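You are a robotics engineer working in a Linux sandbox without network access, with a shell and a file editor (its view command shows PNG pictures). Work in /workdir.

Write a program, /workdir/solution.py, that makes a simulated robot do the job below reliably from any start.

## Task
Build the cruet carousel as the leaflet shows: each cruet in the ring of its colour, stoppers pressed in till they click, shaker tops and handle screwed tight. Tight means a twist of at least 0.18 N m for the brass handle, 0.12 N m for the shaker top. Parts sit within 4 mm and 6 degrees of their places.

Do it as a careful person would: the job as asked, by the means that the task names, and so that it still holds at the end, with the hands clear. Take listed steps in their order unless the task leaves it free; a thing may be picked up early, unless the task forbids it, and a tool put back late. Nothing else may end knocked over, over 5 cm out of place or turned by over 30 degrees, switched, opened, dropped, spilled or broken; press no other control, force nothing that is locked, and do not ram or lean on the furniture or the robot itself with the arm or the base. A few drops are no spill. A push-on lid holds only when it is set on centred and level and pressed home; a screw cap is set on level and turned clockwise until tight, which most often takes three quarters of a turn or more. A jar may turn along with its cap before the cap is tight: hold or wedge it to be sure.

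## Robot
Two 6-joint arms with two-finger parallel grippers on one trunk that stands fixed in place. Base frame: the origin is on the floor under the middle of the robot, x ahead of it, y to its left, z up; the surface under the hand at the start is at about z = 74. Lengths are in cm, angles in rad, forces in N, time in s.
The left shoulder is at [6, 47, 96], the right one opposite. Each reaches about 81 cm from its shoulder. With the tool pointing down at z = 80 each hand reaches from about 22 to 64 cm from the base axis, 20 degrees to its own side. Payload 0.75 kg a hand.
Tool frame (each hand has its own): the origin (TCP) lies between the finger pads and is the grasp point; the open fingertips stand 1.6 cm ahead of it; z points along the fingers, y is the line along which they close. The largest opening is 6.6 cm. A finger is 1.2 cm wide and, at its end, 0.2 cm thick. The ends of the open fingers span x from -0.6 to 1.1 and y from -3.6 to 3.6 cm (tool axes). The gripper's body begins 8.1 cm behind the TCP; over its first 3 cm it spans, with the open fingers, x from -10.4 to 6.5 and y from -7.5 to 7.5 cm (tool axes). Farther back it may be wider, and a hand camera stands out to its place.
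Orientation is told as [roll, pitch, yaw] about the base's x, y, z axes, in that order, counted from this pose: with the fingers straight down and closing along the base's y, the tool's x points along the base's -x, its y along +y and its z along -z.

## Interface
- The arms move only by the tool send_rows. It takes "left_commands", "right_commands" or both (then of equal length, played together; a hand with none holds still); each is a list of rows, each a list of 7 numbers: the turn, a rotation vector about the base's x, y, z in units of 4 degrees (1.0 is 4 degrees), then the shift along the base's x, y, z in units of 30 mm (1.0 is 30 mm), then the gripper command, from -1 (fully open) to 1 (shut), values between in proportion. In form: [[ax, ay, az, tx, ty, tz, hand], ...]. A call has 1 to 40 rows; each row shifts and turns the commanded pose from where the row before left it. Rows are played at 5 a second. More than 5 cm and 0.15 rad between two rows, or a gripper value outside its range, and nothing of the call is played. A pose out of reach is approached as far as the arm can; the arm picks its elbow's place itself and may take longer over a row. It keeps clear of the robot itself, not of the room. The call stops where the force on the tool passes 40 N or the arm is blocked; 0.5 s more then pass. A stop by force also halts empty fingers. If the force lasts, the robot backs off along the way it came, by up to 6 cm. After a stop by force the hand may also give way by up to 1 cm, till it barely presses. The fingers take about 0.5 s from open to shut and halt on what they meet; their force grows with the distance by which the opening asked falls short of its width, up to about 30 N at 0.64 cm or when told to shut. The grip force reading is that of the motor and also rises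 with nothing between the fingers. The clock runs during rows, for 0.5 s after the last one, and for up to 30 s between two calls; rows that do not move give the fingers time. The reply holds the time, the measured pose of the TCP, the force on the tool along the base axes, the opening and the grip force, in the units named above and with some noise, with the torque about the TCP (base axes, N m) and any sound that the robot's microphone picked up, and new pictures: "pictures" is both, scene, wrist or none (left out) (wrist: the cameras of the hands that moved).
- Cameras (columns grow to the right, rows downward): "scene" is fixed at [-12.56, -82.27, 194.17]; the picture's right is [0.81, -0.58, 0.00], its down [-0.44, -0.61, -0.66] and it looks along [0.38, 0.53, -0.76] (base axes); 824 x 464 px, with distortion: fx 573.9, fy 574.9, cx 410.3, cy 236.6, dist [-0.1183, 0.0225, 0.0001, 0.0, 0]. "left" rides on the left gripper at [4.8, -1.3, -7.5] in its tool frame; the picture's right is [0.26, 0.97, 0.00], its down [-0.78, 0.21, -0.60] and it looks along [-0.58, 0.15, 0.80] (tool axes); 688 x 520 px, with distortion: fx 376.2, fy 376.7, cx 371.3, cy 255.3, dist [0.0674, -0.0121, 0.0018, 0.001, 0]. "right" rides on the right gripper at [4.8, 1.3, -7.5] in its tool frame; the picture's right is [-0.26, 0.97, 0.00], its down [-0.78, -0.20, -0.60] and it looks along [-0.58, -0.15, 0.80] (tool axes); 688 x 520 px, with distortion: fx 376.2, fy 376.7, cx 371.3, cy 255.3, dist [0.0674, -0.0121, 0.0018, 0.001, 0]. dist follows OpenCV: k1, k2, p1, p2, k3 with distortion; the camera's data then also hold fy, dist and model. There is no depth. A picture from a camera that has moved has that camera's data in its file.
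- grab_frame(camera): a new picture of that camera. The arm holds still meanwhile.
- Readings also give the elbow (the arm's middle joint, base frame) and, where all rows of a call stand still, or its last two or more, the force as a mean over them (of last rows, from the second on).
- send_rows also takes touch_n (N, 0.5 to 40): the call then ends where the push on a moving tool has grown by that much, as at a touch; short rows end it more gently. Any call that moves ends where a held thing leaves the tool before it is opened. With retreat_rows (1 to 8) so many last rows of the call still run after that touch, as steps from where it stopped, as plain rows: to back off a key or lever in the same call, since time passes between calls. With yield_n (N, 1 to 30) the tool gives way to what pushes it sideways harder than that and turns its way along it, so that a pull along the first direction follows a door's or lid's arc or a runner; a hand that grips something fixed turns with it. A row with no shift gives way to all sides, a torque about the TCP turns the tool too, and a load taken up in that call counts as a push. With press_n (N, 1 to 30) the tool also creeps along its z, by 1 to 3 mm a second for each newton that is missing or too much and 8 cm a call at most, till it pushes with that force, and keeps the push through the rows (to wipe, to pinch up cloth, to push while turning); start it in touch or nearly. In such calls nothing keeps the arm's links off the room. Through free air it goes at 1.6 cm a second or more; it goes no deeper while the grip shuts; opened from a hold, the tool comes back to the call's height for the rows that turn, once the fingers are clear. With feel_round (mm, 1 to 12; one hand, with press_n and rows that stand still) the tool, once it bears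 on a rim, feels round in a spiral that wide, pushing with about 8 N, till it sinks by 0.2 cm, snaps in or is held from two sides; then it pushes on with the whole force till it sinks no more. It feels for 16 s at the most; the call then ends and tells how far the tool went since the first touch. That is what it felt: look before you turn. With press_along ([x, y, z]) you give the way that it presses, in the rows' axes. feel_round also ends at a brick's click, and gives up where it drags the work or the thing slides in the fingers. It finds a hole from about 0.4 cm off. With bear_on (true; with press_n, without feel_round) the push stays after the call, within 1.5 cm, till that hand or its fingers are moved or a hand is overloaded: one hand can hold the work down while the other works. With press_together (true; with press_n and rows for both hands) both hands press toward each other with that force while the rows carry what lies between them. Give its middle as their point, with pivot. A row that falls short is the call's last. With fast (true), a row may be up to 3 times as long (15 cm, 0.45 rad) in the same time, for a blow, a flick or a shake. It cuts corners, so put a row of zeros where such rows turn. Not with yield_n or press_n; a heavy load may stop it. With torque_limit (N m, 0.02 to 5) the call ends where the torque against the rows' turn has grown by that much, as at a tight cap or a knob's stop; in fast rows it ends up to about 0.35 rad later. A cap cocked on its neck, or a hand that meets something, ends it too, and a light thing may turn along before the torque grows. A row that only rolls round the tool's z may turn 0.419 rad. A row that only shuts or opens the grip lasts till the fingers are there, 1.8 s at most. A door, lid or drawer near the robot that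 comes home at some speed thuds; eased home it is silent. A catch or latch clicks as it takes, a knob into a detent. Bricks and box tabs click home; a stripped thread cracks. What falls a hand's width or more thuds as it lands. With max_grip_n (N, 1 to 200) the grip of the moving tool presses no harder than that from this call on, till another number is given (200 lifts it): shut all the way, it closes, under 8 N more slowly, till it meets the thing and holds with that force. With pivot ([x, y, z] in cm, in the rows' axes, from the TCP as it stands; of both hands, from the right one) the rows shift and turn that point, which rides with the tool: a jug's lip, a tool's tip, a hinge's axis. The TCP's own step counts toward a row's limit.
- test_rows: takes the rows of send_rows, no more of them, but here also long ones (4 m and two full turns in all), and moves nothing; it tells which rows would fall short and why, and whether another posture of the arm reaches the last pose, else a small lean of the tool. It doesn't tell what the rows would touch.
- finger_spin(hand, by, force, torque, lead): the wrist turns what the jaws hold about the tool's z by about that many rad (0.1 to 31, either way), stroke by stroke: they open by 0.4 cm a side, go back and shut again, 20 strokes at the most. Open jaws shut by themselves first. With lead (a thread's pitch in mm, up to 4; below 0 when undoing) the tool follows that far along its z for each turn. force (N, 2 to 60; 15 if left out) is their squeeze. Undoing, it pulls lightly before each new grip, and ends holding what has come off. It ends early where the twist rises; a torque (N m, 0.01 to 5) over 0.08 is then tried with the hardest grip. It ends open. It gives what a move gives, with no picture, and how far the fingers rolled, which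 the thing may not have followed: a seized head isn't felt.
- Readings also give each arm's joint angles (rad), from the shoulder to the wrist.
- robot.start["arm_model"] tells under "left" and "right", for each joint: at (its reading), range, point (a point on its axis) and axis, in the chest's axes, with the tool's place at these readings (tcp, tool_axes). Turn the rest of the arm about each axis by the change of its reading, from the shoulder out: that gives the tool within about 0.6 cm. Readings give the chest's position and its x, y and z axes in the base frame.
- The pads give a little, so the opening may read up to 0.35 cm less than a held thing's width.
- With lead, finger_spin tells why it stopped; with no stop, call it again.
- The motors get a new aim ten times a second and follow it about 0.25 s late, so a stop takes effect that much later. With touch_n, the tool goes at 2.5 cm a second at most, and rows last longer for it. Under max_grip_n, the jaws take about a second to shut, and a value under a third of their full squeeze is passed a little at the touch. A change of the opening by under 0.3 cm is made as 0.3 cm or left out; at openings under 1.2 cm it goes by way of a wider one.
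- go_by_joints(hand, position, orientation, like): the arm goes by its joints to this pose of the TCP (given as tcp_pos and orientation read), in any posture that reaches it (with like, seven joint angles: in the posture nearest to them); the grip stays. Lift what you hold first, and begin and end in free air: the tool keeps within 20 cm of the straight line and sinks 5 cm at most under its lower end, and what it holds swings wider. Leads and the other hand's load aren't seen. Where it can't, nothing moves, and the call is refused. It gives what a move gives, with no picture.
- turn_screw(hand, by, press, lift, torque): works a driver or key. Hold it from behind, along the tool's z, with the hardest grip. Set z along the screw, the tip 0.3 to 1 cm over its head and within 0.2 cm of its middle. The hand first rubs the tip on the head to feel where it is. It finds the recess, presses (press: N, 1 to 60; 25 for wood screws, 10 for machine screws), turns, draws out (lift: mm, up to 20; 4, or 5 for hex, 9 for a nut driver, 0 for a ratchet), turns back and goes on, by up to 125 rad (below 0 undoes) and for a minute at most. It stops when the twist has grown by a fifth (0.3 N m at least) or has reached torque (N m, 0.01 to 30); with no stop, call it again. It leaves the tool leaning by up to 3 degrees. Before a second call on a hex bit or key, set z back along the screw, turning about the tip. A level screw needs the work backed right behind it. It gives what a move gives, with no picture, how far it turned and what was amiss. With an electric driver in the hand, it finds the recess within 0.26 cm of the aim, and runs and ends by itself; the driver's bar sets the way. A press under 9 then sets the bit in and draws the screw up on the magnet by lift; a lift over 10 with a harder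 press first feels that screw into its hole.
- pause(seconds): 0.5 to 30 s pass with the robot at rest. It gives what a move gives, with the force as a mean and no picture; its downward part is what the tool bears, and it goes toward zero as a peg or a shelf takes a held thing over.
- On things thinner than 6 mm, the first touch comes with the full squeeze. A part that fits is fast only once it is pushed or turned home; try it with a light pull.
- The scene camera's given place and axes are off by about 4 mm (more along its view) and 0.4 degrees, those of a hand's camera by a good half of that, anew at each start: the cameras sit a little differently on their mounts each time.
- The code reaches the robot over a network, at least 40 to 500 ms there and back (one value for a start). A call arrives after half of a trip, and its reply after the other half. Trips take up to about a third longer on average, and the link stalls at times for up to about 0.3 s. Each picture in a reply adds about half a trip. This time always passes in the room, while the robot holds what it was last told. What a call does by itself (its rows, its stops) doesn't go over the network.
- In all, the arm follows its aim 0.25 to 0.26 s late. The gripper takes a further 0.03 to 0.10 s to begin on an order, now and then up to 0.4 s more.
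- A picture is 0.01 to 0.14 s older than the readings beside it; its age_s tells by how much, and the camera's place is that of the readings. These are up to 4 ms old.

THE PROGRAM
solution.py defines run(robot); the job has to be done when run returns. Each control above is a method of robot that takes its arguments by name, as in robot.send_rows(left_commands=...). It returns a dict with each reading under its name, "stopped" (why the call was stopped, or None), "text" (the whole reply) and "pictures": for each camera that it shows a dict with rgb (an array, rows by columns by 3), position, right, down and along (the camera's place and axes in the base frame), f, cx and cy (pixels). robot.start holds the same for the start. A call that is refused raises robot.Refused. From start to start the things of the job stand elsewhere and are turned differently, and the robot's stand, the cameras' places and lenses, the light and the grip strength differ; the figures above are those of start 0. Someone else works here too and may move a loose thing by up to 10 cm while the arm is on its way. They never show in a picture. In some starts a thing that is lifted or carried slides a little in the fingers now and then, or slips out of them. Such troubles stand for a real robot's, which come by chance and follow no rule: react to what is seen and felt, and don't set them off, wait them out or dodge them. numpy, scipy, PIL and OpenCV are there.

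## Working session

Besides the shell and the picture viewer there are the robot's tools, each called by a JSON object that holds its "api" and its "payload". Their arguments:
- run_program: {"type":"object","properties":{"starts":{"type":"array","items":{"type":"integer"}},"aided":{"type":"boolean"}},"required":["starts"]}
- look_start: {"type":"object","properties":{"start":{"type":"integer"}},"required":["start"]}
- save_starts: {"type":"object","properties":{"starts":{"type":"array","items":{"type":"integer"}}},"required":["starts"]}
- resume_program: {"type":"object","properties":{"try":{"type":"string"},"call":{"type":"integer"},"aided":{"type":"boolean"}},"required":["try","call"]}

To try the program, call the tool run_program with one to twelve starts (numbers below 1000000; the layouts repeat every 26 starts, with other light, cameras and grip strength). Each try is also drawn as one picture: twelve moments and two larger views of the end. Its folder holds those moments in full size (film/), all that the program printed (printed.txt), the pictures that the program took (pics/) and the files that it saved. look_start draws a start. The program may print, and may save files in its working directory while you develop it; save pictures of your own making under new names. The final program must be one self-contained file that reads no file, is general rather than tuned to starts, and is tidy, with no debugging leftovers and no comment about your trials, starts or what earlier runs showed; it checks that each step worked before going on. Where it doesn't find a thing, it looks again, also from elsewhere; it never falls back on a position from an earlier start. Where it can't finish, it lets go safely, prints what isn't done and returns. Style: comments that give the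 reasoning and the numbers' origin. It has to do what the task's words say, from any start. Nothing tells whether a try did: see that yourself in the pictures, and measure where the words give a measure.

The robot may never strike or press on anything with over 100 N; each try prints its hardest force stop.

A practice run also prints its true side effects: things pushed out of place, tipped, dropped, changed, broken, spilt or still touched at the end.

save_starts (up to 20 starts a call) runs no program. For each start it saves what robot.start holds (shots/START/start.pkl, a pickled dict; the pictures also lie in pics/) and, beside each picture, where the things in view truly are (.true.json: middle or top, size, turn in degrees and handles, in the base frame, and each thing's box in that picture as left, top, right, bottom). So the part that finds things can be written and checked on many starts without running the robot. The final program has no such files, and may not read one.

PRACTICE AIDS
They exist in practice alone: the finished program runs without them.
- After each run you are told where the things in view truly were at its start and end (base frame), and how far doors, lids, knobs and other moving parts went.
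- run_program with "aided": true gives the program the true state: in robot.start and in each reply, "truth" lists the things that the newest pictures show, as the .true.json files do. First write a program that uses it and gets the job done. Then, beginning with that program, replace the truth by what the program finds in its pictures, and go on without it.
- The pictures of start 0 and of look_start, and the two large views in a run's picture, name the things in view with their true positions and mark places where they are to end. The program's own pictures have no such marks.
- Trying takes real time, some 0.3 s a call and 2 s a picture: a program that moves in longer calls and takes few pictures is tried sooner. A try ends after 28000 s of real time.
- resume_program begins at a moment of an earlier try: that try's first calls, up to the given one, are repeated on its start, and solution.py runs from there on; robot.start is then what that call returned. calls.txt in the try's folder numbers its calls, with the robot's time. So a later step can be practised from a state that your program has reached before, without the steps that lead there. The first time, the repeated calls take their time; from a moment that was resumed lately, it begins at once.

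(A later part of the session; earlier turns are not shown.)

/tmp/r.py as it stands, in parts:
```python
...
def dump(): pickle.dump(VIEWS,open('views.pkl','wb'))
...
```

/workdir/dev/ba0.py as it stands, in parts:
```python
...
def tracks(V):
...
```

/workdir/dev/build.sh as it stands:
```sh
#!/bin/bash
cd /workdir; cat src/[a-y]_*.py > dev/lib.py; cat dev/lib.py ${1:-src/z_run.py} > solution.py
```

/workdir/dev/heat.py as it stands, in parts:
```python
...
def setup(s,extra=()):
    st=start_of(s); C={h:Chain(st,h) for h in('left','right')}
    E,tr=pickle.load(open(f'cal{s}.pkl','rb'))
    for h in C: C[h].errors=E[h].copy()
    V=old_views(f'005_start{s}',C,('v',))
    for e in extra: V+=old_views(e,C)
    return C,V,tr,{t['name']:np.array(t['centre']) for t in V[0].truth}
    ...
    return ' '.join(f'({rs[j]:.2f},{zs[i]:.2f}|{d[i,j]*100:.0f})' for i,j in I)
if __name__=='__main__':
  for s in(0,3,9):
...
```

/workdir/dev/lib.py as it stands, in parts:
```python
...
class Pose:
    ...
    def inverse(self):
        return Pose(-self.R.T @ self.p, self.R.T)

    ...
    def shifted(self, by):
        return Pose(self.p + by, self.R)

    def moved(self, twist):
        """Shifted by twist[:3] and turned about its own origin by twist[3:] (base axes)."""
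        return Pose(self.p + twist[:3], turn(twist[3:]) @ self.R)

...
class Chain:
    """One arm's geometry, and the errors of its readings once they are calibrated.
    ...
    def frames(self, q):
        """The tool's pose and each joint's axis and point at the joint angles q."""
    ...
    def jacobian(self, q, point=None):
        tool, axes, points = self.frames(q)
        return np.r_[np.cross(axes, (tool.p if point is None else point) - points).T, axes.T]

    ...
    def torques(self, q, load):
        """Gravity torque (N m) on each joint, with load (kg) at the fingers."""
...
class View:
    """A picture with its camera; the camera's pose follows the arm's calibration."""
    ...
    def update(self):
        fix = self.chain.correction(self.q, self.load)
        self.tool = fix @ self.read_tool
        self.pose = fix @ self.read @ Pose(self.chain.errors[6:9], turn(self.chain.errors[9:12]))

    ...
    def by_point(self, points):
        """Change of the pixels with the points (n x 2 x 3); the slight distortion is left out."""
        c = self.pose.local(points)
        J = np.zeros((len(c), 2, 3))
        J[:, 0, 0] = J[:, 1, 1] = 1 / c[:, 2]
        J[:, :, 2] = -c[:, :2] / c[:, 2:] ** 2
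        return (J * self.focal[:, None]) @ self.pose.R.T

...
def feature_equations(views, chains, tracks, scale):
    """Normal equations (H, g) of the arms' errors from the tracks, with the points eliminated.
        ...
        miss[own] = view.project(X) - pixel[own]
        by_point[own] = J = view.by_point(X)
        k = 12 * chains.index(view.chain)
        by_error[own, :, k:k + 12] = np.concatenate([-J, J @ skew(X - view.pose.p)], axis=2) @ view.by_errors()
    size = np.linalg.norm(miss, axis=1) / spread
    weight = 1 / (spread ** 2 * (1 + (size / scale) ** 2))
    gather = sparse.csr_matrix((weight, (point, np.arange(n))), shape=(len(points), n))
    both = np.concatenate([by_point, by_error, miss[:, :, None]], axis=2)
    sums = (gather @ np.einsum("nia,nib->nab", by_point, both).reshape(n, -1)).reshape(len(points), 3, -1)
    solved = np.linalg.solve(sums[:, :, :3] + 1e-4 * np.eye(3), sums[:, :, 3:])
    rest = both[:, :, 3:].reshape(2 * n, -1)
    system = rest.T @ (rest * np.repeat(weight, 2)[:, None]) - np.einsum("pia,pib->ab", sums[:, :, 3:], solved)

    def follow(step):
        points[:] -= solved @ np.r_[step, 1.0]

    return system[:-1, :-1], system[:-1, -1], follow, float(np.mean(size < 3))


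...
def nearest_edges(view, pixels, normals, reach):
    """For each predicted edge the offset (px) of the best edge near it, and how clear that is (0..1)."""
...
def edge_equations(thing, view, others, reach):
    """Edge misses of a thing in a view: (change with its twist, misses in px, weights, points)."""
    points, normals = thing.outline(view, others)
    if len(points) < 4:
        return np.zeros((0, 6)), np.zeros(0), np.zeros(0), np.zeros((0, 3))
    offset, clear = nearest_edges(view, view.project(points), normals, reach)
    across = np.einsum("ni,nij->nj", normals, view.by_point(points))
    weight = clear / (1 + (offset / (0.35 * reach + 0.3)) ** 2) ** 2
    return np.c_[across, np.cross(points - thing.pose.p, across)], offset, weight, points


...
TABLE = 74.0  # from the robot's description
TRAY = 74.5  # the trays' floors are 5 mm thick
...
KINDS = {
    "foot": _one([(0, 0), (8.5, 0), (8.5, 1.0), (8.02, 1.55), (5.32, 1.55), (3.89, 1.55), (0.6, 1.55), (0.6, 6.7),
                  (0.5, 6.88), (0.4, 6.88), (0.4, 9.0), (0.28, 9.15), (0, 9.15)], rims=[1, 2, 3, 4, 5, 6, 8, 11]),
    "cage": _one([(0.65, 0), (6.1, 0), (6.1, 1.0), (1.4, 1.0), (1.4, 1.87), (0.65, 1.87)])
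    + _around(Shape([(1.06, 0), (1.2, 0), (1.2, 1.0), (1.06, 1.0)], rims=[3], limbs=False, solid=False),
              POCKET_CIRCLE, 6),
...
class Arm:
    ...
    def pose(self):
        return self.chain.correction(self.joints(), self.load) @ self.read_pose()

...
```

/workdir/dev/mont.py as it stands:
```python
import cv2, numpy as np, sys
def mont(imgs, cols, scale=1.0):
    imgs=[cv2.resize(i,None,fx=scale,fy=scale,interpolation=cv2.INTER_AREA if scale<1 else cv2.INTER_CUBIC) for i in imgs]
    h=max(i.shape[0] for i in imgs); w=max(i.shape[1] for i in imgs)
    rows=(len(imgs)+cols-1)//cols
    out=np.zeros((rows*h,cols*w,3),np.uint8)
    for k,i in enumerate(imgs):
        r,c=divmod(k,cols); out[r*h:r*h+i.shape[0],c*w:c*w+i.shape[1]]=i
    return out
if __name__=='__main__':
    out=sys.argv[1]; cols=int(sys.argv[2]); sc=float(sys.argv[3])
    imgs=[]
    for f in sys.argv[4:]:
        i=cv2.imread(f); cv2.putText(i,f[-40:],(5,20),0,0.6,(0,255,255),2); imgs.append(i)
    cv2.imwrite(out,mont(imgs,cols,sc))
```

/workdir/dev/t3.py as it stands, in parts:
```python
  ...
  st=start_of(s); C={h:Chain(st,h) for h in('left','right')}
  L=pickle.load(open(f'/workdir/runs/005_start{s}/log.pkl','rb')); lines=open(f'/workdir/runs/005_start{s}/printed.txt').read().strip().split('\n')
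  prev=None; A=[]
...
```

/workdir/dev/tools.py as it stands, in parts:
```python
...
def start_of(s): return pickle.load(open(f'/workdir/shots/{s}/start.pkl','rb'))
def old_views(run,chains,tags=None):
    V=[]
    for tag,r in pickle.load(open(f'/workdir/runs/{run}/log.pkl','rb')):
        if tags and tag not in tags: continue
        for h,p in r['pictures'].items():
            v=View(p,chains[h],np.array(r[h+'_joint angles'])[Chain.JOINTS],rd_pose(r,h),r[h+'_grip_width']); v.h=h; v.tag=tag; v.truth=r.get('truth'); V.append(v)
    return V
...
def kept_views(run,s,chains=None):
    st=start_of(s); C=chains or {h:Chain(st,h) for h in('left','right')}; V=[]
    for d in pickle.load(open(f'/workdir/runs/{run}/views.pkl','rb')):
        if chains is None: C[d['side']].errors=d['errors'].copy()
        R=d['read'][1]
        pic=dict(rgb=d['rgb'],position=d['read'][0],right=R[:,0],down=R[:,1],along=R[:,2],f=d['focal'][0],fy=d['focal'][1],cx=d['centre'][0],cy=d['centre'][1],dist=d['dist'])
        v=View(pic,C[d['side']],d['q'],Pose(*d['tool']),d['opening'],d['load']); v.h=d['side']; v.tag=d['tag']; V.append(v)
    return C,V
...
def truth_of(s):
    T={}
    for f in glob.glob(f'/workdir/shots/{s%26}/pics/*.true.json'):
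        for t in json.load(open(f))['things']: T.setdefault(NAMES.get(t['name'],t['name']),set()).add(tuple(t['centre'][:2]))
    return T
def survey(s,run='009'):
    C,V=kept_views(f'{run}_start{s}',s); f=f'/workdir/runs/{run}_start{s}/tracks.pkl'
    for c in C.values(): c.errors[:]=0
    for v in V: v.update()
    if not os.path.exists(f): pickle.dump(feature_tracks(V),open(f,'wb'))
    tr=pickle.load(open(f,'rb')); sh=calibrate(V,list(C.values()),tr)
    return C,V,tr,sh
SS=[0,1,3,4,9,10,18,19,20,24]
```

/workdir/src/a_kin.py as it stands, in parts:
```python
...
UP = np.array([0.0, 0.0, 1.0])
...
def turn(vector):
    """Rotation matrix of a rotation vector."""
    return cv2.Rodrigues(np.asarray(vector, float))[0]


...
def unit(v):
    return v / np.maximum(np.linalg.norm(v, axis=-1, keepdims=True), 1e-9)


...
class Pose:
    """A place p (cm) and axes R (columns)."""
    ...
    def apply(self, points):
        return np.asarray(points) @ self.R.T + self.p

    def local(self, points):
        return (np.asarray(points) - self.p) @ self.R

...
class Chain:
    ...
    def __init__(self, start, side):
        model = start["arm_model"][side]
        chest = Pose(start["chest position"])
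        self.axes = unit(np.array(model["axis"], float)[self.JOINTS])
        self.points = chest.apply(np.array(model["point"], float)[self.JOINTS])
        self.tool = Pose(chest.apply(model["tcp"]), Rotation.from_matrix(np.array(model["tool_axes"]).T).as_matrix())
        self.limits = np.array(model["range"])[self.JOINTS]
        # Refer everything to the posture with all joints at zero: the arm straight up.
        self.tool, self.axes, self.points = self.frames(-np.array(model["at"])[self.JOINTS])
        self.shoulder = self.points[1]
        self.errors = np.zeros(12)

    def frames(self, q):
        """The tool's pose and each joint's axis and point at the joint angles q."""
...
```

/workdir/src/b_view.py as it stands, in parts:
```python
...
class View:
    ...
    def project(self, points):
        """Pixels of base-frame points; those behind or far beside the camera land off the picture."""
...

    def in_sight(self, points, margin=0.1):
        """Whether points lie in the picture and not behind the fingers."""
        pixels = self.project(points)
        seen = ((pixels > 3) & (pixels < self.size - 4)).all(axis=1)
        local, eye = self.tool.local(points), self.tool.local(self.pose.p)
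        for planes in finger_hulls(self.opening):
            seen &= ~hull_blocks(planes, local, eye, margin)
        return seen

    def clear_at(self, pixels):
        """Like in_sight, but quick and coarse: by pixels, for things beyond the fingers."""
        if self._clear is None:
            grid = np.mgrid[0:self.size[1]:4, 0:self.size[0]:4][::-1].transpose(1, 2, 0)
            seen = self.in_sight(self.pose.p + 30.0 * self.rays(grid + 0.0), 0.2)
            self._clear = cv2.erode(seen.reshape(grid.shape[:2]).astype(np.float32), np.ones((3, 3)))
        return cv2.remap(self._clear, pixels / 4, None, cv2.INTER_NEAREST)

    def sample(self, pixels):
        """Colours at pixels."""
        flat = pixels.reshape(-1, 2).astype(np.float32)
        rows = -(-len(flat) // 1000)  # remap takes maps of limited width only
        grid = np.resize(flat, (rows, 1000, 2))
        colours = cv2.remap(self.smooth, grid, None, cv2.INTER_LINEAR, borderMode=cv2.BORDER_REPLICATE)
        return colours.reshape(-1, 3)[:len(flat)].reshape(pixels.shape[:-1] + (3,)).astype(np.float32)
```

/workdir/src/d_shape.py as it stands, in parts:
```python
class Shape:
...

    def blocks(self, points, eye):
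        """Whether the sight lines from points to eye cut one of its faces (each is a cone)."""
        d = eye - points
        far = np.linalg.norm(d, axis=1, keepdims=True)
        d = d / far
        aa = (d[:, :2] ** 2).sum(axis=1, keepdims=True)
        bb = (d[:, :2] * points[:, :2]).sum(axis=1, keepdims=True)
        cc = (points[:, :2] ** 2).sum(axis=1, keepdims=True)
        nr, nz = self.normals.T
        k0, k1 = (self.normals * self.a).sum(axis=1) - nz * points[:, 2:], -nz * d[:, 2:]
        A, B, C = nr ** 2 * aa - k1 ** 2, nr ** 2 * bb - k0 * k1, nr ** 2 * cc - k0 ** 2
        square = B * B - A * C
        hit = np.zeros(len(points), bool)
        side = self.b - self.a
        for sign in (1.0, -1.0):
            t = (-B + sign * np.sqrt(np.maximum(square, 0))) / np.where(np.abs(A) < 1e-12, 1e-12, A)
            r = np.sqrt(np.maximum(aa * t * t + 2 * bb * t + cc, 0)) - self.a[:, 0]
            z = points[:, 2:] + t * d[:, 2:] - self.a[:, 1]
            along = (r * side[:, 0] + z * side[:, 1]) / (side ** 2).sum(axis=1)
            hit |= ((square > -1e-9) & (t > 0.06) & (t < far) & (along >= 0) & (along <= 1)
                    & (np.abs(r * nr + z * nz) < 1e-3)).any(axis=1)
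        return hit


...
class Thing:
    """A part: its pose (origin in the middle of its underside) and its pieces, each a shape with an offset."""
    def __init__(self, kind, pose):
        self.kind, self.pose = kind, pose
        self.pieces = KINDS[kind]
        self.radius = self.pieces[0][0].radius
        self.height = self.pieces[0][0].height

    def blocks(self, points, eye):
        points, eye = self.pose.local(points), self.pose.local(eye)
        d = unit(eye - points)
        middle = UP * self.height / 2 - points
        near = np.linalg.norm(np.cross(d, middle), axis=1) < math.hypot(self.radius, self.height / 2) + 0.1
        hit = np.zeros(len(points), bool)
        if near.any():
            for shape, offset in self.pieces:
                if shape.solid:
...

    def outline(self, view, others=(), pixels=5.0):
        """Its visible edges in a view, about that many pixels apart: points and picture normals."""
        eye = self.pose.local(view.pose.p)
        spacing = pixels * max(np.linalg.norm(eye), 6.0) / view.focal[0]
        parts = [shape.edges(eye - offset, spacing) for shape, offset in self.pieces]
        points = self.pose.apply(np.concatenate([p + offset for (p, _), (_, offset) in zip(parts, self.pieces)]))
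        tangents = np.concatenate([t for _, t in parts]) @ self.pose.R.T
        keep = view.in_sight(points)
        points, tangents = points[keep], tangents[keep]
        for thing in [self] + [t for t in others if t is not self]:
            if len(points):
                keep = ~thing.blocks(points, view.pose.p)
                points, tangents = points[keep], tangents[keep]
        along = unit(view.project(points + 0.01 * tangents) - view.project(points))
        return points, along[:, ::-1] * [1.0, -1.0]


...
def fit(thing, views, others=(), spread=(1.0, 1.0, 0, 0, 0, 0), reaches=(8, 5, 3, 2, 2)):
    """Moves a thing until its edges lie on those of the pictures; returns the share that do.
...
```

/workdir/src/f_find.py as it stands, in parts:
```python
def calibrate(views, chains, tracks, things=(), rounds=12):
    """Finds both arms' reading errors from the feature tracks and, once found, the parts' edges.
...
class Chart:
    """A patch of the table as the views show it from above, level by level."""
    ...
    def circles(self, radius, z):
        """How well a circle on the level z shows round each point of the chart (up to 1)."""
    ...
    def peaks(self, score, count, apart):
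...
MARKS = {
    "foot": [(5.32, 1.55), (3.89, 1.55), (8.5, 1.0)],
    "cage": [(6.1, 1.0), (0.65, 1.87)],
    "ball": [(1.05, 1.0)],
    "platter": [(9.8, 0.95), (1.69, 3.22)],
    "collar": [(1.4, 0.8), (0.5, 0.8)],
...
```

```bash
cd /workdir && python3 - <<'E'
s=open('/workdir/src/d_shape.py').read()
s=s.replace('''    def blocks(self, points, eye):
        """Whether the sight lines from points to eye cut one of its faces''','''    def surface(self, count=160):
        """Points spread evenly over its faces, and their normals."""
        area = np.cumsum(np.linalg.norm(self.b - self.a, axis=1) * (self.a + self.b)[:, 0])
        k = np.arange(count)
        face = np.searchsorted(area, (k + 0.5) / count * area[-1])
        rz = self.a[face] + (self.b - self.a)[face] * (0.2 + 0.6 * (k * 0.7549 % 1))[:, None]
        out = np.c_[np.cos(k * 2.39996), np.sin(k * 2.39996)]  # the golden angle
        return np.c_[out * rz[:, :1], rz[:, 1]], np.c_[out * self.normals[face, :1], self.normals[face, 1]]

    def blocks(self, points, eye):
        """Whether the sight lines from points to eye cut one of its faces''')
a=s.index("        keep = view.in_sight(points)\n"); b=s.index("        along = unit(view.project(points + 0.01")
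s=s[:a]+'''        keep = self.visible(points, view, others)
        points, tangents = points[keep], tangents[keep]
'''+s[b:]
s=s.replace('''    def outline(self, view, others=(), pixels=5.0):''','''    def visible(self, points, view, others):
        keep = view.in_sight(points)
        for thing in [self] + [t for t in others if t is not self]:
            if keep.any() and (thing is self or thing.may_hide(self, view.pose.p)):
                keep[keep] = ~thing.blocks(points[keep], view.pose.p)
        return keep

    def may_hide(self, other, eye):
        a, b = self.middle() - eye, other.middle() - eye
        near, far = np.linalg.norm(a), np.linalg.norm(b)
        return (near - self.size < far + other.size
                and np.linalg.norm(a / near - b / far) < 1.3 * (self.size / near + other.size / far))

    def colour(self, views, others=(), piece=0):
        """The median colour of one piece's visible surface, as shares of the cameras' white."""
        shape, offset = self.pieces[piece]
        points, normals = shape.surface()
        points, normals = self.pose.apply(points + offset), normals @ self.pose.R.T
        colours = [np.zeros((1, 3))]
        for view in views:
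            facing = points[np.sum(unit(view.pose.p - points) * normals, axis=1) > 0.4]
            facing = facing[self.visible(facing, view, others)]
            if len(facing):
                colours.append(view.sample(view.project(facing)) / view.chain.white)
        return np.median(np.concatenate(colours), axis=0)

    def outline(self, view, others=(), pixels=5.0):''')
s=s.replace('''        self.height = self.pieces[0][0].height

    def blocks(self, points, eye):
        points, eye = self.pose.local(points), self.pose.local(eye)
        d = unit(eye - points)
        middle = UP * self.height / 2 - points
        near = np.linalg.norm(np.cross(d, middle), axis=1) < math.hypot(self.radius, self.height / 2) + 0.1
''','''        self.height = self.pieces[0][0].height
        self.size = math.hypot(self.radius, self.height / 2) + 0.1  # of a sphere that holds it

    def middle(self):
        return self.pose.apply(UP * self.height / 2)

    def blocks(self, points, eye):
        points, eye = self.pose.local(points), self.pose.local(eye)
        near = np.linalg.norm(np.cross(unit(eye - points), UP * self.height / 2 - points), axis=1) < self.size
''')
s=s.replace('''        eye = self.pose.local(view.pose.p)
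        spacing = pixels''','''        eye = self.pose.local(view.pose.p)
        if not view.may_show(self.middle(), self.size):
            return np.zeros((0, 3)), np.zeros((0, 2))
        spacing = pixels''')
open('/workdir/src/d_shape.py','w').write(s)
s=open('/workdir/src/b_view.py').read()
s=s.replace('''    def in_sight(self, points, margin=0.1):''','''    def may_show(self, centre, size):
        """Whether any of a sphere lies in the field of view, near enough to be measured."""
        x, y, z = self.pose.local(centre)
        return abs(x) < z + 1.5 * size and abs(y) < 0.7 * z + 1.3 * size and math.hypot(x, y, z) < 42.0 + size

    def in_sight(self, points, margin=0.1):''')
open('/workdir/src/b_view.py','w').write(s)
s=open('/workdir/src/a_kin.py').read()
s=s.replace('''        self.errors = np.zeros(12)
''','''        self.errors = np.zeros(12)
        self.white = np.full(3, 255.0)  # what its camera reads for a white surface
''')
open('/workdir/src/a_kin.py','w').write(s)
E
cat >> src/f_find.py <<'E'


def candidates(chart, kind, base, known, count):
    """Upright things of a kind at the likeliest free places of a chart, standing at the height base."""
    score = sum(chart.circles(r, base + z) for r, z in MARKS[kind]) / len(MARKS[kind])
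    shape = KINDS[kind][0][0]
    for other in known:
        if other.pose.p[2] + other.height > base + 0.2 and other.pose.p[2] < base + 0.4:
            apart = np.hypot(chart.xs[:, None] - other.pose.p[0], chart.ys - other.pose.p[1])
            score[apart < other.radius + shape.radius - 0.8] = -1
    things = []
    for x, y, merit in chart.peaks(score, count, 1.2):
        if merit > 0.2:
            thing = Thing(kind, Pose([x, y, base]))
            if len(thing.pieces) > 1:
                find_spin(thing, chart.views)
            things.append(thing)
    return things


def find_spin(thing, views, others=()):
    """Turns the cage or the platter about its axis until its pockets or rings lie on those of the pictures.

    It turns by half their pitch at the most, so each piece keeps its number.
    """
    pitch = 2 * math.pi / (len(thing.pieces) - 1)
    shape, offset = thing.pieces[1]
    spins = np.arange(-0.5, 0.5, 0.01) * pitch
    phi = np.arange(20) * math.pi / 10
    out = np.c_[np.cos(phi), np.sin(phi), 0 * phi]
    centres = np.array([[turn(UP * spin) @ piece[1] for piece in thing.pieces[1:]] for spin in spins])
    total, count = np.zeros(len(spins)), np.zeros(len(spins))
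    for view in views:
        if view.may_show(thing.middle(), thing.size):
            # Inside a pocket or ring the colour is another than just outside.
            inner, outer = (view.project(thing.pose.apply(centres[:, :, None] + out * (shape.radius + d)
                                                          + UP * (shape.height + 1.0) / 2)) for d in (-0.45, 0.45))
            flat = inner.reshape(len(spins), -1, 2).astype(np.float32)
            clear = view.clear_at(flat) * view.clear_at(outer.reshape(flat.shape).astype(np.float32))
            change = np.linalg.norm(np.sqrt(view.sample(inner) + 15) - np.sqrt(view.sample(outer) + 15), axis=-1)
            total += (np.minimum(change, 3.0).reshape(clear.shape) * clear).sum(axis=1)
            count += clear.sum(axis=1)
    thing.pose = Pose(thing.pose.p, thing.pose.R @ turn(UP * spins[np.argmax(total / (count + 10))]))
E
dev/build.sh /dev/null; cd dev; cat > t16.py <<'E'
from tools import *
for s in SS:
    C,V,tr,sh=survey(s); T=truth_of(s); t1=time.time()
    for c in C.values(): c.white=np.percentile(np.concatenate([v.smooth[::6,::6].reshape(-1,3) for v in V if v.chain is c]),98,axis=0)
    ch=Chart(V,(15,-66),(84,64)); K=[]
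    for k in('foot','cage','platter'): K+=candidates(ch,k,TABLE if k=='foot' else TRAY,K,1)
    for t in K: fit(t,V,K,(.5,.5,0,0,0,.05),(6,4,3))
    err=lambda: ' '.join('%s %s'%(t.kind,np.round(10*(t.pose.p[:2]-list(T[t.kind])[0]),1)) for t in K if t.kind in T and len(T[t.kind])==1)
    sh=calibrate(V,list(C.values()),tr,K,6)
    print(s,err(),'%.2f'%sh,'%.1f s'%(time.time()-t1),[c.white for c in C.values()])
    for c in C.values(): print('    ',np.degrees(c.errors[:6]),c.errors[6:9],np.degrees(c.errors[9:]))
    pickle.dump(({h:(c.errors,c.white) for h,c in C.items()},[(t.kind,t.pose.p,t.pose.R) for t in K]),open(f'/workdir/runs/009_start{s}/stage2.pkl','wb'))
E
python3 t16.py
```

```text
0 foot [1.2 3.8] cage [3.7 3.8] platter [-1.   3.2] 0.97 2.4 s [array([210.  , 193.82, 159.  ]), array([208., 204., 180.])]
     [ 0.22  0.04  0.27 -1.7   0.34 -2.64] [-0.22 -0.22  0.01] [-0.13  0.13  0.16]
     [ 0.33  0.43 -0.92  0.08  0.73 -4.47] [ 0.03 -0.13 -0.33] [-0.12  0.14 -0.02]
1 foot [ 9.  -0.3] cage [ 9.5 -1.5] platter [ 9.  -0.2] 0.95 2.3 s [array([233., 197., 158.]), array([206., 187., 158.])]
     [-0.03  0.03 -0.27 -0.12 -1.64  3.95] [-0.04  0.17  0.44] [ 0.22  0.03 -0.17]
     [ 0.09  0.02 -0.38 -0.35 -1.96 -0.74] [ 0.08 -0.23  0.52] [-0.34  0.07  0.03]
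3 foot [-4.7  1.5] cage [-3.7  1.5] platter [-6.1  2.4] 0.96 2.3 s [array([221., 208., 179.]), array([206., 186., 152.])]
     [ 0.36  0.32 -0.27 -1.5   1.92  3.4 ] [-0.19  0.19 -0.3 ] [-0.06  0.02 -0.04]
     [ 1.11  0.11 -0.   -2.39  0.41 -1.63] [-0.14  0.24 -0.41] [-0.2   0.01 -0.  ]
4 foot [2.  2.8] cage [3.7 3.7] platter [-1.3  3.7] 0.96 2.3 s [array([202., 193., 168.]), array([208., 193., 164.])]
     [-1.51 -0.5   0.81  3.09 -0.06 -0.6 ] [ 0.18  0.13 -0.15] [-0.23  0.04 -0.04]
     [-0.74  0.02 -0.4   2.74 -0.4  -2.9 ] [ 0.17 -0.11  0.43] [ 0.09  0.07 -0.01]
9 foot [-0.6 -4.3] cage [-4.6 -6.6] platter [ 0.1 -4.7] 0.95 2.2 s [array([247., 207., 161.]), array([220., 195., 163.])]
     [ 0.03 -0.13  0.06  1.2  -0.48 -1.26] [ 0.01  0.07 -0.02] [-0.02 -0.07  0.02]
     [-1.97 -0.21 -0.2   4.32  2.64  2.63] [-0.15  0.01 -0.07] [ 0.01 -0.08  0.11]
10 foot [5.1 0.3] cage [6.5 2.6] platter [3.  1.5] 0.96 2.3 s [array([251., 215., 178.]), array([218., 207., 177.])]
     [-1.29  0.2  -0.57  2.74  0.6  -4.94] [0.03 0.27 0.33] [0.09 0.11 0.05]
     [-0.04 -0.19 -0.28  0.94 -1.17  2.01] [ 0.05 -0.16 -0.12] [-0.01 -0.14 -0.07]
18 foot [2.8 4.4] cage [6.3 6.8] platter [-0.3  5.2] 0.94 2.4 s [array([190., 167., 143.]), array([211., 189., 158.])]
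     [-0.9  -0.05  0.11  0.68  0.4  -0.74] [ 0.18 -0.16 -0.44] [ 0.04 -0.07 -0.08]
     [-1.2  -0.31  0.08  5.19 -2.17  0.06] [-0.25 -0.08 -0.09] [-0.05  0.14  0.1 ]
19 foot [-3.4  1.8] cage [-2.3  2.4] platter [-5.3  2.8] 0.95 2.3 s [array([221., 195., 163.]), array([219., 197., 167.])]
     [ 0.66  0.19  0.03 -2.66  1.55 -1.19] [-0.06 -0.14 -0.28] [0.02 0.1  0.12]
     [ 0.48 -0.19  0.27 -0.56  0.48 -0.33] [-0.06  0.08  0.09] [0.28 0.08 0.03]
20 foot [ 0.5 -2.2] cage [ 0.4 -1.4] platter [ 0.1 -0.5] 0.95 2.3 s [array([189., 171., 149.]), array([218., 196., 173.])]
     [ 1.19  0.74 -0.96 -2.99  0.4   2.16] [ 0.01  0.13 -0.06] [-0.25 -0.02 -0.05]
     [ 1.65  0.19 -0.25 -5.07 -0.07  2.79] [-0.09 -0.03  0.28] [0.1  0.11 0.07]
24 foot [ 2.5 -4.9] cage [-1.9 -5.2] platter [ 4.3 -5.4] 0.97 2.4 s [array([254., 229., 192.]), array([192., 179., 152.])]
     [-0.3  -0.29  0.62  2.82 -2.79  3.98] [ 0.23 -0.2  -0.04] [-0.09 -0.13 -0.16]
     [-1.36 -0.52  0.5   1.93  0.37 -1.29] [-0.06  0.03  0.14] [-0.14 -0.   -0.05]
```

```bash
cd /workdir/dev; cat > t17.py <<'E'
from tools import *
import lib
# extended error model: 12 + give(5) + backlash(5) + focal
NE=24
def joint_error(self,q,load=0.0):
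    t=self.torques(q,load); return self.errors[:6]+self.errors[12:18]*t+self.errors[18:24]*np.tanh(t/0.03)
Chain.joint_error=joint_error
def by_errors(self):
    J=self.chain.jacobian(self.q+self.chain.errors[:6],self.pose.p); t=self.chain.torques(self.q,0)
    return np.c_[J,np.kron(np.eye(2),self.pose.R),J*t,J*np.tanh(t/0.03)]
View.by_errors=by_errors
import inspect
exec(inspect.getsource(lib.feature_equations).replace('12','NE'))
def system(V,ch,tr,K,T,reach):
    H,g,follow,share=feature_equations(V,ch,tr,1.5); sols=[];cost=0;cnt=0
    for t in K:
        rows=[np.zeros((0,len(g)+4))]
        for v in V:
            J,o,w,P=edge_equations(t,v,K,reach); B=np.zeros((len(J),len(g))); f=NE*ch.index(v.chain)
            B[:,f:f+NE]=-np.c_[J[:,:3],np.cross(P-v.pose.p,J[:,:3])]@v.by_errors(); cost+=w.sum();cnt+=len(w)
            w=w*40/(40+w.sum())/.25; rows.append(np.c_[J[:,[0,1,5]],B,-o]*np.sqrt(w)[:,None])
        A=np.concatenate(rows)
        if T:
            tt=np.array(list(T[t.kind])); tt=tt[np.hypot(*(tt-t.pose.p[:2]).T).argmin()]
            X=np.zeros((2,A.shape[1])); X[0,0]=X[1,1]=1; X[:,-1]=t.pose.p[:2]-tt; A=np.r_[A,X/0.01]
        N=A.T@A; s=np.linalg.solve(N[:3,:3]+np.diag([1,1,100.]),N[:3,3:]); N=N[3:,3:]-N[3:,:3]@s
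        H,g=H+N[:-1,:-1],g+N[:-1,-1]; sols.append(s)
    return H,g,follow,sols,share,cost/cnt
def load(s):
    C,V=kept_views(f'009_start{s}',s) if False else (None,None)
    st=start_of(s); C={h:Chain(st,h) for h in('left','right')}
    E,KK=pickle.load(open(f'/workdir/runs/009_start{s}/stage2.pkl','rb'))
    for h in C: C[h].errors=np.r_[E[h][0],np.zeros(12)]
    V=kept_views(f'009_start{s}',s,C)[1]; tr=pickle.load(open(f'/workdir/runs/009_start{s}/tracks.pkl','rb'))
    for it in range(8): feature_equations(V,list(C.values()),tr,max(1.5,40*.5**it))[2](np.zeros(2*NE))
    return C,V,tr,[Thing(k,Pose(p,R)) for k,p,R in KK]
def solve(s,extra,mean,useT,n=8):
    C,V,tr,K=load(s); ch=list(C.values()); T=truth_of(s)
    sp=np.tile(np.r_[Chain.SPREAD,np.radians(extra)+1e-7],2); mu=np.tile(np.r_[np.zeros(12),np.radians(mean)],2)
    for it in range(n):
        H,g,fol,sols,sh,c=system(V,ch,tr,K,T if useT else None,max(2,6-it))
        x=np.r_[ch[0].errors,ch[1].errors]; H=H+np.diag(sp**-2); d=-np.linalg.solve(H,g+(x-mu)/sp**2); fol(d)
        for t,so in zip(K,sols): a=-so@np.r_[d,1]; t.pose=t.pose.moved(np.r_[a[:2],0,0,0,a[2]])
        for i,cc in enumerate(ch): cc.errors+=d[NE*i:NE*i+NE]
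        for v in V: v.update()
    sd=np.sqrt(np.diag(np.linalg.inv(H)))
    return ch,K,T,sh,c,sd
if __name__=='__main__':
  for s in SS[:7]:
    ch,K,T,sh,c,sd=solve(s,[0,.3,.5,2,2,2,0,0,0,.5,.5,.5],np.zeros(12),True)
    print(s,'%.3f %.3f'%(sh,c))
    for cc in ch: print('  ',np.degrees(cc.errors[:6]),cc.errors[6:9],np.degrees(cc.errors[13:18]),np.degrees(cc.errors[21:]))
  print(np.degrees(sd[:6]),sd[6:9],np.degrees(sd[13:18]),np.degrees(sd[21:24]))
E
python3 t17.py
```

```text
0 0.970 0.509
   [ 0.41  0.72 -0.41 -1.69  0.5  -2.75] [-0.24 -0.11 -0.11] [-0.03  0.02 -0.61 -0.29  0.51] [ 0.04 -0.    1.07]
   [ 0.12 -0.33 -0.32  0.02  0.54 -4.43] [ 0.   -0.23 -0.24] [0.03 0.04 0.76 0.42 0.3 ] [-0.08 -0.03  0.63]
1 0.921 0.389
   [ 0.68 -1.09  1.17 -0.13 -1.79  4.28] [ 0.03 -0.04  0.65] [ 0.04 -0.08  1.3  -0.05 -0.1 ] [-0.06  0.06 -0.22]
   [ 0.82 -1.58  2.5  -0.32 -2.13 -0.07] [ 0.11 -0.42  0.71] [ 0.09 -0.49  1.15 -0.58 -0.42] [-0.17  0.22 -0.88]
3 0.958 0.520
   [ 0.23  0.99 -0.24 -1.49  1.87  3.3 ] [-0.18  0.31 -0.21] [-0.03 -0.22 -0.83  0.57  0.29] [0.12 0.03 0.6 ]
   [ 0.75  0.33  0.45 -2.38  0.38 -1.63] [-0.15  0.28 -0.43] [ 0.01 -0.24 -0.76 -0.14 -0.3 ] [ 0.05  0.07 -0.62]
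4 0.956 0.494
   [-1.27 -0.36  0.6   3.1  -0.09 -0.66] [ 0.16  0.26 -0.15] [ 0.01 -0.01 -0.55  0.11  0.25] [0.06 0.03 0.52]
   [-0.91 -0.51 -0.04  2.72 -0.48 -2.84] [ 0.14 -0.23  0.45] [ 0.03  0.06  0.54 -0.03 -0.23] [-0.06 -0.01 -0.47]
9 0.952 0.502
   [-0.31 -0.58  0.51  1.16 -0.65 -1.33] [ 0.05 -0.07  0.09] [ 0.02 -0.    0.39  0.37 -0.46] [-0.03 -0.02 -0.96]
   [-1.76  0.41 -1.15  4.35  2.63  2.58] [-0.04  0.17 -0.08] [-0.04  0.13 -0.95  0.15 -0.34] [ 0.13  0.01 -0.71]
10 0.959 0.524
   [-0.92  0.04 -0.22  2.69  0.54 -4.94] [0.12 0.19 0.34] [ 0.01 -0.02  0.55  0.18 -0.4 ] [-0.04 -0.01 -0.84]
   [ 0.05 -1.39  1.68  0.98 -1.42  2.18] [-0.07 -0.34  0.08] [ 0.07 -0.28  0.52  0.1  -0.39] [ 0.01  0.06 -0.82]
18 0.905 0.539
   [-0.33  0.28 -0.47  0.68  0.48 -0.81] [ 0.15 -0.09 -0.47] [-0.02  0.09 -0.22  0.14 -0.01] [ 0.04 -0.03 -0.02]
   [-1.4  -1.97  1.47  5.15 -2.44 -0.24] [-0.44 -0.37  0.12] [ 0.07  0.04  1.4   0.49 -0.68] [-0.08 -0.04 -1.41]
[0.01 0.05 0.1  0.01 0.02 0.23] [0.02 0.01 0.01] [0.01 0.03 0.07 0.06 1.99] [0.01 0.01 0.25]
```

```bash
cd /workdir/dev; cat > t18.py <<'E'
from tools import *
import lib
G=dict(base=(np.arange(12),Chain.SPREAD),give=(np.arange(12,18),np.radians([1e-6,.3,.5,2,2,2])),lash=(np.arange(18,24),np.radians([1e-6,1e-6,1e-6,.5,.5,.5])),
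 gain=(np.arange(24,30),[.02]*6),shift=(np.arange(30,33),[.5]*3),link=(np.arange(33,36),[.3]*3),focal=([36],[.01]),k1=([37],[.02]),tilt=([38,39],[.01]*2),
 ecc=(np.arange(40,52),[.01]*12),pp=([52,53],[3,3]))
NE=54
def campose(v,e):
    c=v.chain; q=v.q+e[:6]+e[12:18]*v.tq+e[18:24]*np.tanh(v.tq/.03)+e[24:30]*(v.q-[.5,.2,1.7,0,1.1,0])+e[40:46]*np.sin(2*v.q)+e[46:52]*np.cos(2*v.q)
    T,ax,pt=c.frames(q); T=T.shifted(e[30:33]+e[33]*unit(pt[2]-pt[1])+e[34]*unit(pt[4]-pt[2])+e[35]*0*T.R[:,2])
    R=turn([e[38],e[39],0]); T=Pose(c.shoulder-R@c.shoulder,R)@T
    return T@v.rel@Pose(e[6:9],turn(e[9:12]))
def setv(v,e): v.pose=campose(v,e); v.focal=v.f0*(1+e[36]); v.dist=v.d0+[e[37],0,0,0,0]; v.centre=v.c0+e[52:54]
def dpix(v,P,e,idx):
    u=v.project(P); D=np.zeros((len(P),2,len(idx)))
    for j,i in enumerate(idx):
        x=e.copy(); x[i]+=1e-5; setv(v,x); D[:,:,j]=(v.project(P)-u)/1e-5
    setv(v,e); return u,D
def load(s,big):
    st=start_of(s); C={h:Chain(st,h) for h in('left','right')}
    E,KK=pickle.load(open(f'/workdir/runs/009_start{s}/stage2.pkl','rb'))
    for h in C: C[h].errors=E[h][0].copy()
    if big:
        V=old_views(f'005_start{s}',C,('v',))[::2]; tr=pickle.load(open(f'cal{s}.pkl','rb'))[1]
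    else: V=kept_views(f'009_start{s}',s,C)[1]; tr=pickle.load(open(f'/workdir/runs/009_start{s}/tracks.pkl','rb'))
    for it in range(8): feature_equations(V,list(C.values()),tr,max(1.5,40*.5**it))[2](np.zeros(24))
    for v in V: v.tq=v.chain.torques(v.q,0); v.rel=v.chain.frames(v.q)[0].inverse()@v.read; v.f0,v.d0,v.c0=v.focal,v.dist,v.centre; v.k=int(v.h=='right')
    K=[Thing(k,Pose(p,R)) for k,p,R in KK]
    for t in K: fit(t,V,K,(.5,.5,0,0,0,.05),(6,4,3))
    return C,V,tr,K
def solve(D,T,groups,useT=True,n=6):
    C,V,tr,K=D; which,point,pixel,spread,X=tr; X=X.copy(); K=[Thing(t.kind,t.pose) for t in K]
    idx=np.concatenate([G[g][0] for g in groups]); sp=np.tile(np.concatenate([G[g][1] for g in groups]),2); m=len(idx)
    E=np.zeros((2,NE)); E[:,:12]=[C['left'].errors,C['right'].errors]
    for it in range(n):
        N=len(which); miss=np.zeros((N,2)); A=np.zeros((N,2,3)); B=np.zeros((N,2,2*m)); rows=[[] for t in K]; ec=[]
        for v in V: setv(v,E[v.k])
        for i,v in enumerate(V):
            own=np.flatnonzero(which==i); P=[X[point[own]]]; O=[]
            for t in K:
                p,nn=t.outline(v,K,8.); P.append(p); O.append(nn)
            u,Dd=dpix(v,np.concatenate(P),E[v.k],idx); a=len(own)
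            miss[own]=u[:a]-pixel[own]; A[own]=v.by_point(P[0]); B[own,:,v.k*m:v.k*m+m]=Dd[:a]
            for j,t in enumerate(K):
                p,nn=P[j+1],O[j]; b=a+len(p)
                if len(p)>3:
                    r=max(2,5-it); o,cl=nearest_edges(v,u[a:b],nn,r); w=cl/(1+(o/(.35*r+.3))**2)**2; ec.append((w.sum(),len(w)))
                    ac=np.einsum('ni,nij->nj',nn,v.by_point(p)); Bb=np.zeros((len(p),2*m)); Bb[:,v.k*m:v.k*m+m]=np.einsum('ni,nij->nj',nn,Dd[a:b])
                    rows[j].append(np.c_[ac[:,:2],np.cross(p-t.pose.p,ac)[:,2],Bb,-o]*np.sqrt(w*40/(40+w.sum())/.25)[:,None])
                a=b
        size=np.linalg.norm(miss,axis=1)/spread; w=1/(spread**2*(1+(size/1.5)**2)); cost=np.log1p((size/1.5)**2).sum()*2.25
        ga=sparse.csr_matrix((w,(point,np.arange(N))),shape=(len(X),N)); both=np.concatenate([A,B,miss[:,:,None]],2)
        S=(ga@np.einsum('nia,nib->nab',A,both).reshape(N,-1)).reshape(len(X),3,-1); so=np.linalg.solve(S[:,:,:3]+1e-4*np.eye(3),S[:,:,3:])
        rest=both[:,:,3:].reshape(2*N,-1); M=rest.T@(rest*np.repeat(w,2)[:,None])-np.einsum('pia,pib->ab',S[:,:,3:],so); sols=[]; errs=[]
        for t,R in zip(K,rows):
            R=np.concatenate(R); tt=np.array(list(T[t.kind])[0]); errs+=list(10*(t.pose.p[:2]-tt))
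            if useT: Z=np.zeros((2,R.shape[1])); Z[0,0]=Z[1,1]=1; Z[:,-1]=t.pose.p[:2]-tt; R=np.r_[R,Z/.02]
            Q=R.T@R; s=np.linalg.solve(Q[:3,:3]+np.diag([1,1,100.]),Q[:3,3:]); M=M+Q[3:,3:]-Q[3:,:3]@s; sols.append(s)
        H=M[:-1,:-1]+np.diag(sp**-2); d=-np.linalg.solve(H,M[:-1,-1]+E[:,idx].ravel()/sp**2); X-=so@np.r_[d,1]; E[:,idx]+=d.reshape(2,m)
        for t,s in zip(K,sols): a=-s@np.r_[d,1]; t.pose=t.pose.moved(np.r_[a[:2],0,0,0,a[2]])
    ec=np.sum(ec,0); return E,cost,ec[0]/ec[1],np.array(errs),np.sqrt(np.diag(np.linalg.inv(H)))
if __name__=='__main__':
  for s,big in((1,0),(18,0),(3,1)):
    D=load(s,big); T=truth_of(s)
    for g in [None]+list(G)[1:]:
        E,c,e,er,sd=solve(D,T,['base']+([g] if g else []))
        print(s,g,'%.0f %.3f'%(c,e),np.abs(er).max().round(1),'' if not g else (E[:,G[g][0]]/G[g][1]).ravel() if g!='ecc' else '',flush=True)
E
time python3 t18.py
```

```text
1 None 2610 0.412 3.9 
1 give 2302 0.423 2.7 [ 0.    0.08 -0.03  0.51  0.05 -0.07  0.    0.21  0.4   0.19  0.16 -0.47]
1 lash 2482 0.433 3.5 [ 0.   -0.    0.    0.26  0.02 -0.35  0.   -0.    0.   -0.02  0.29 -2.32]
1 gain 2185 0.432 2.4 [ 0.39  0.07 -0.25 -0.32 -0.16  0.14  0.25 -0.31 -0.57  0.15 -0.23  0.19]
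1 shift 1776 0.573 0.4 [-1.72 -0.19 -0.5  -1.89  0.44  0.09]
1 link 2072 0.402 2.4 [-1.79 -0.51  0.   -1.81 -1.13  0.  ]
1 focal 2564 0.412 3.8 [0.97 1.62]
1 k1 2618 0.420 3.8 [ 0.4 -0. ]
1 tilt 2289 0.521 2.4 [ 0.45  2.4  -0.15  1.38]
1 ecc 2334 0.464 2.4 
1 pp 2352 0.409 3.6 [ 0.11 -0.78 -0.59 -1.55]
18 None 1939 0.540 3.0 
18 give 1870 0.553 2.6 [ 0.   -0.07  0.1   0.02  0.   -0.16  0.    0.2   0.05  0.37  0.14 -0.77]
18 lash 1882 0.538 3.0 [ 0.    0.   -0.    0.01 -0.02 -0.77  0.   -0.    0.    0.13  0.03 -1.85]
18 gain 1679 0.592 1.2 [-0.07 -0.15 -0.01 -0.1  -0.   -0.07  0.57  0.37 -0.17 -0.08 -0.18  0.18]
18 shift 1610 0.615 0.3 [ 0.51  0.25 -0.2  -1.56 -0.64 -0.22]
18 link 1707 0.573 2.7 [ 0.26  0.23  0.   -2.08 -0.75  0.  ]
18 focal 1874 0.538 3.0 [0.02 1.18]
18 k1 1938 0.542 3.0 [-0.09  0.2 ]
18 tilt 1910 0.555 1.7 [-0.17 -0.08 -1.28  1.73]
18 ecc 1673 0.601 1.1 
18 pp 1811 0.544 3.0 [-0.17 -0.1  -0.79 -0.78]
3 None 10940 0.535 3.1 
3 give 10687 0.551 2.3 [ 0.   -0.17  0.01 -0.15  0.34 -1.24  0.   -0.11 -0.4  -0.1   0.13 -0.87]
3 lash 10865 0.540 3.0 [ 0.    0.   -0.   -0.08  0.11  0.19  0.    0.   -0.   -0.12  1.59 -0.12]
3 gain 10773 0.569 2.2 [-0.29 -0.09  0.17  0.22  0.09 -0.11  0.08  0.1   0.16  0.16  0.18 -0.02]
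3 shift 10751 0.590 0.3 [ 1.31 -0.05 -0.35  0.21  0.27  0.17]
3 link 10755 0.548 2.0 [ 0.61  0.72  0.   -0.01  0.24  0.  ]
3 focal 10937 0.536 3.1 [0.1 0.1]
3 k1 10933 0.534 3.1 [ 0.08 -0.07]
3 tilt 10997 0.549 2.1 [-0.38 -1.32 -0.07 -0.34]
3 ecc 10205 0.589 1.9 
3 pp 10921 0.537 3.1 [-0.46 -0.34 -0.02  0.15]
real	0m37.554s
user	0m58.509s
sys	0m0.212s
```

```bash
cd /workdir/dev; cat > t19.py <<'E'
from t18 import *
for s,big in((1,0),(18,0),(10,0),(3,1),(9,1)):
    D=load(s,big); T=truth_of(s)
    for g in [None,'give','lash','gain','link','focal','tilt','ecc']:
        E,c,e,er,sd=solve(D,T,['base','shift']+([g] if g else []))
        sc=57.3 if g in('give','lash','tilt') else 1 if g=='link' else 100
        print(s,g,'%.0f %.3f'%(c,e),np.abs(er).max().round(1),E[:,[6,7,8,30,31,32]].ravel() if not g else (E[:,G[g][0]]*sc).ravel() if g!='ecc' else '',flush=True)
E
time python3 t19.py
```

```text
1 None 1776 0.573 0.4 [-0.01  0.24  0.4  -0.86 -0.1  -0.25  0.06 -0.23  0.52 -0.95  0.22  0.05]
1 give 1724 0.584 0.3 [ 0.   -0.01 -0.03  0.3   0.12 -0.21  0.   -0.01  0.19 -0.39 -0.52 -0.81]
1 lash 1734 0.576 0.5 [ 0.   -0.   -0.    0.05  0.01 -0.2   0.    0.   -0.   -0.02  0.02 -0.28]
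1 gain 1703 0.587 0.3 [ 0.14  0.05 -0.07 -0.32 -0.08 -0.03 -0.01 -0.45 -0.28  0.32  0.19  0.07]
1 link 1763 0.578 0.2 [ 0.02  0.01  0.   -0.18 -0.06  0.  ]
1 focal 1770 0.571 0.4 [-0.    0.31]
1 tilt 1667 0.621 0.3 [-0.02  0.63  0.25 -0.37]
1 ecc 1688 0.594 0.3 
18 None 1610 0.615 0.3 [ 0.17 -0.17 -0.45  0.26  0.13 -0.1  -0.25 -0.08 -0.09 -0.78 -0.32 -0.11]
18 give 1615 0.618 0.2 [ 0.   -0.01  0.01  0.04  0.02 -0.09  0.    0.01 -0.04 -0.16 -0.13  0.51]
18 lash 1605 0.616 0.2 [ 0.   -0.    0.   -0.   -0.02 -0.03  0.   -0.    0.   -0.   -0.    0.25]
18 gain 1591 0.624 0.2 [ 0.35 -0.04 -0.19 -0.27 -0.12 -0.02 -0.07 -0.15 -0.06  0.11  0.01  0.03]
18 link 1579 0.620 0.3 [ 0.02  0.03  0.   -0.21 -0.    0.  ]
18 focal 1607 0.615 0.3 [-0.02  0.08]
18 tilt 1597 0.634 0.3 [0.08 0.36 0.18 0.11]
18 ecc 1527 0.632 0.2 
10 None 996 0.572 0.2 [ 0.09  0.29  0.25 -0.11  0.22 -0.41  0.03 -0.08 -0.19 -0.69  0.1  -0.35]
10 give 974 0.575 0.3 [ 0.    0.01 -0.09 -0.12 -0.09  0.21  0.    0.03  0.02 -0.14 -0.24  0.16]
10 lash 987 0.576 0.2 [ 0.   -0.   -0.    0.   -0.02  0.23  0.   -0.   -0.    0.03  0.01  0.04]
10 gain 977 0.578 0.3 [ 0.01  0.04  0.03 -0.1  -0.01 -0.1   0.    0.41  0.18  0.05  0.19 -0.  ]
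10 link 985 0.574 0.3 [-0.03  0.04  0.    0.04 -0.13  0.  ]
10 focal 996 0.572 0.2 [-0.08  0.01]
10 tilt 978 0.611 0.4 [-0.02  0.31  0.24  0.51]
10 ecc 965 0.583 0.3 
3 None 10751 0.590 0.3 [-0.16  0.15 -0.33  0.66 -0.03 -0.18 -0.18  0.08 -0.48  0.11  0.13  0.08]
3 give 10512 0.594 0.4 [ 0.    0.01 -0.06  0.03  0.23  1.14  0.   -0.04 -0.27 -0.17  0.28 -1.73]
3 lash 10646 0.591 0.3 [ 0.    0.   -0.   -0.03  0.02 -0.01  0.    0.   -0.   -0.06  0.91  0.01]
3 gain 10554 0.598 0.5 [ 0.09  0.17  0.11 -0.01 -0.02  0.04  0.33  0.56  0.63  0.36  0.68  0.01]
3 link 10727 0.592 0.3 [0.02 0.02 0.   0.03 0.1  0.  ]
3 focal 10745 0.591 0.3 [0.07 0.12]
3 tilt 10719 0.593 0.2 [ 0.12 -0.06 -0.09 -0.05]
3 ecc 9975 0.612 0.5 
9 None 6929 0.532 0.8 [ 0.04  0.08 -0.   -0.2   0.24 -0.29 -0.11  0.04 -0.14  0.46 -0.01 -0.15]
9 give 6910 0.541 0.7 [ 0.    0.   -0.04 -0.09 -0.24 -2.39  0.   -0.02 -0.09 -0.03 -0.48  2.16]
9 lash 6804 0.544 0.7 [ 0.   -0.   -0.   -0.02 -0.03 -0.07  0.   -0.   -0.    0.01 -1.97  0.12]
9 gain 6881 0.544 0.9 [-0.27 -0.01  0.08 -0.06  0.19 -0.14  0.08  0.37  0.51 -0.04  0.62  0.09]
9 link 6917 0.535 0.7 [-0.11 -0.09  0.   -0.03  0.    0.  ]
9 focal 6925 0.533 0.8 [ 0.1  -0.15]
9 tilt 6809 0.559 0.7 [0.05 0.43 0.41 0.05]
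9 ecc 6758 0.543 0.4 
real	0m57.416s
user	1m23.356s
sys	0m0.251s
```

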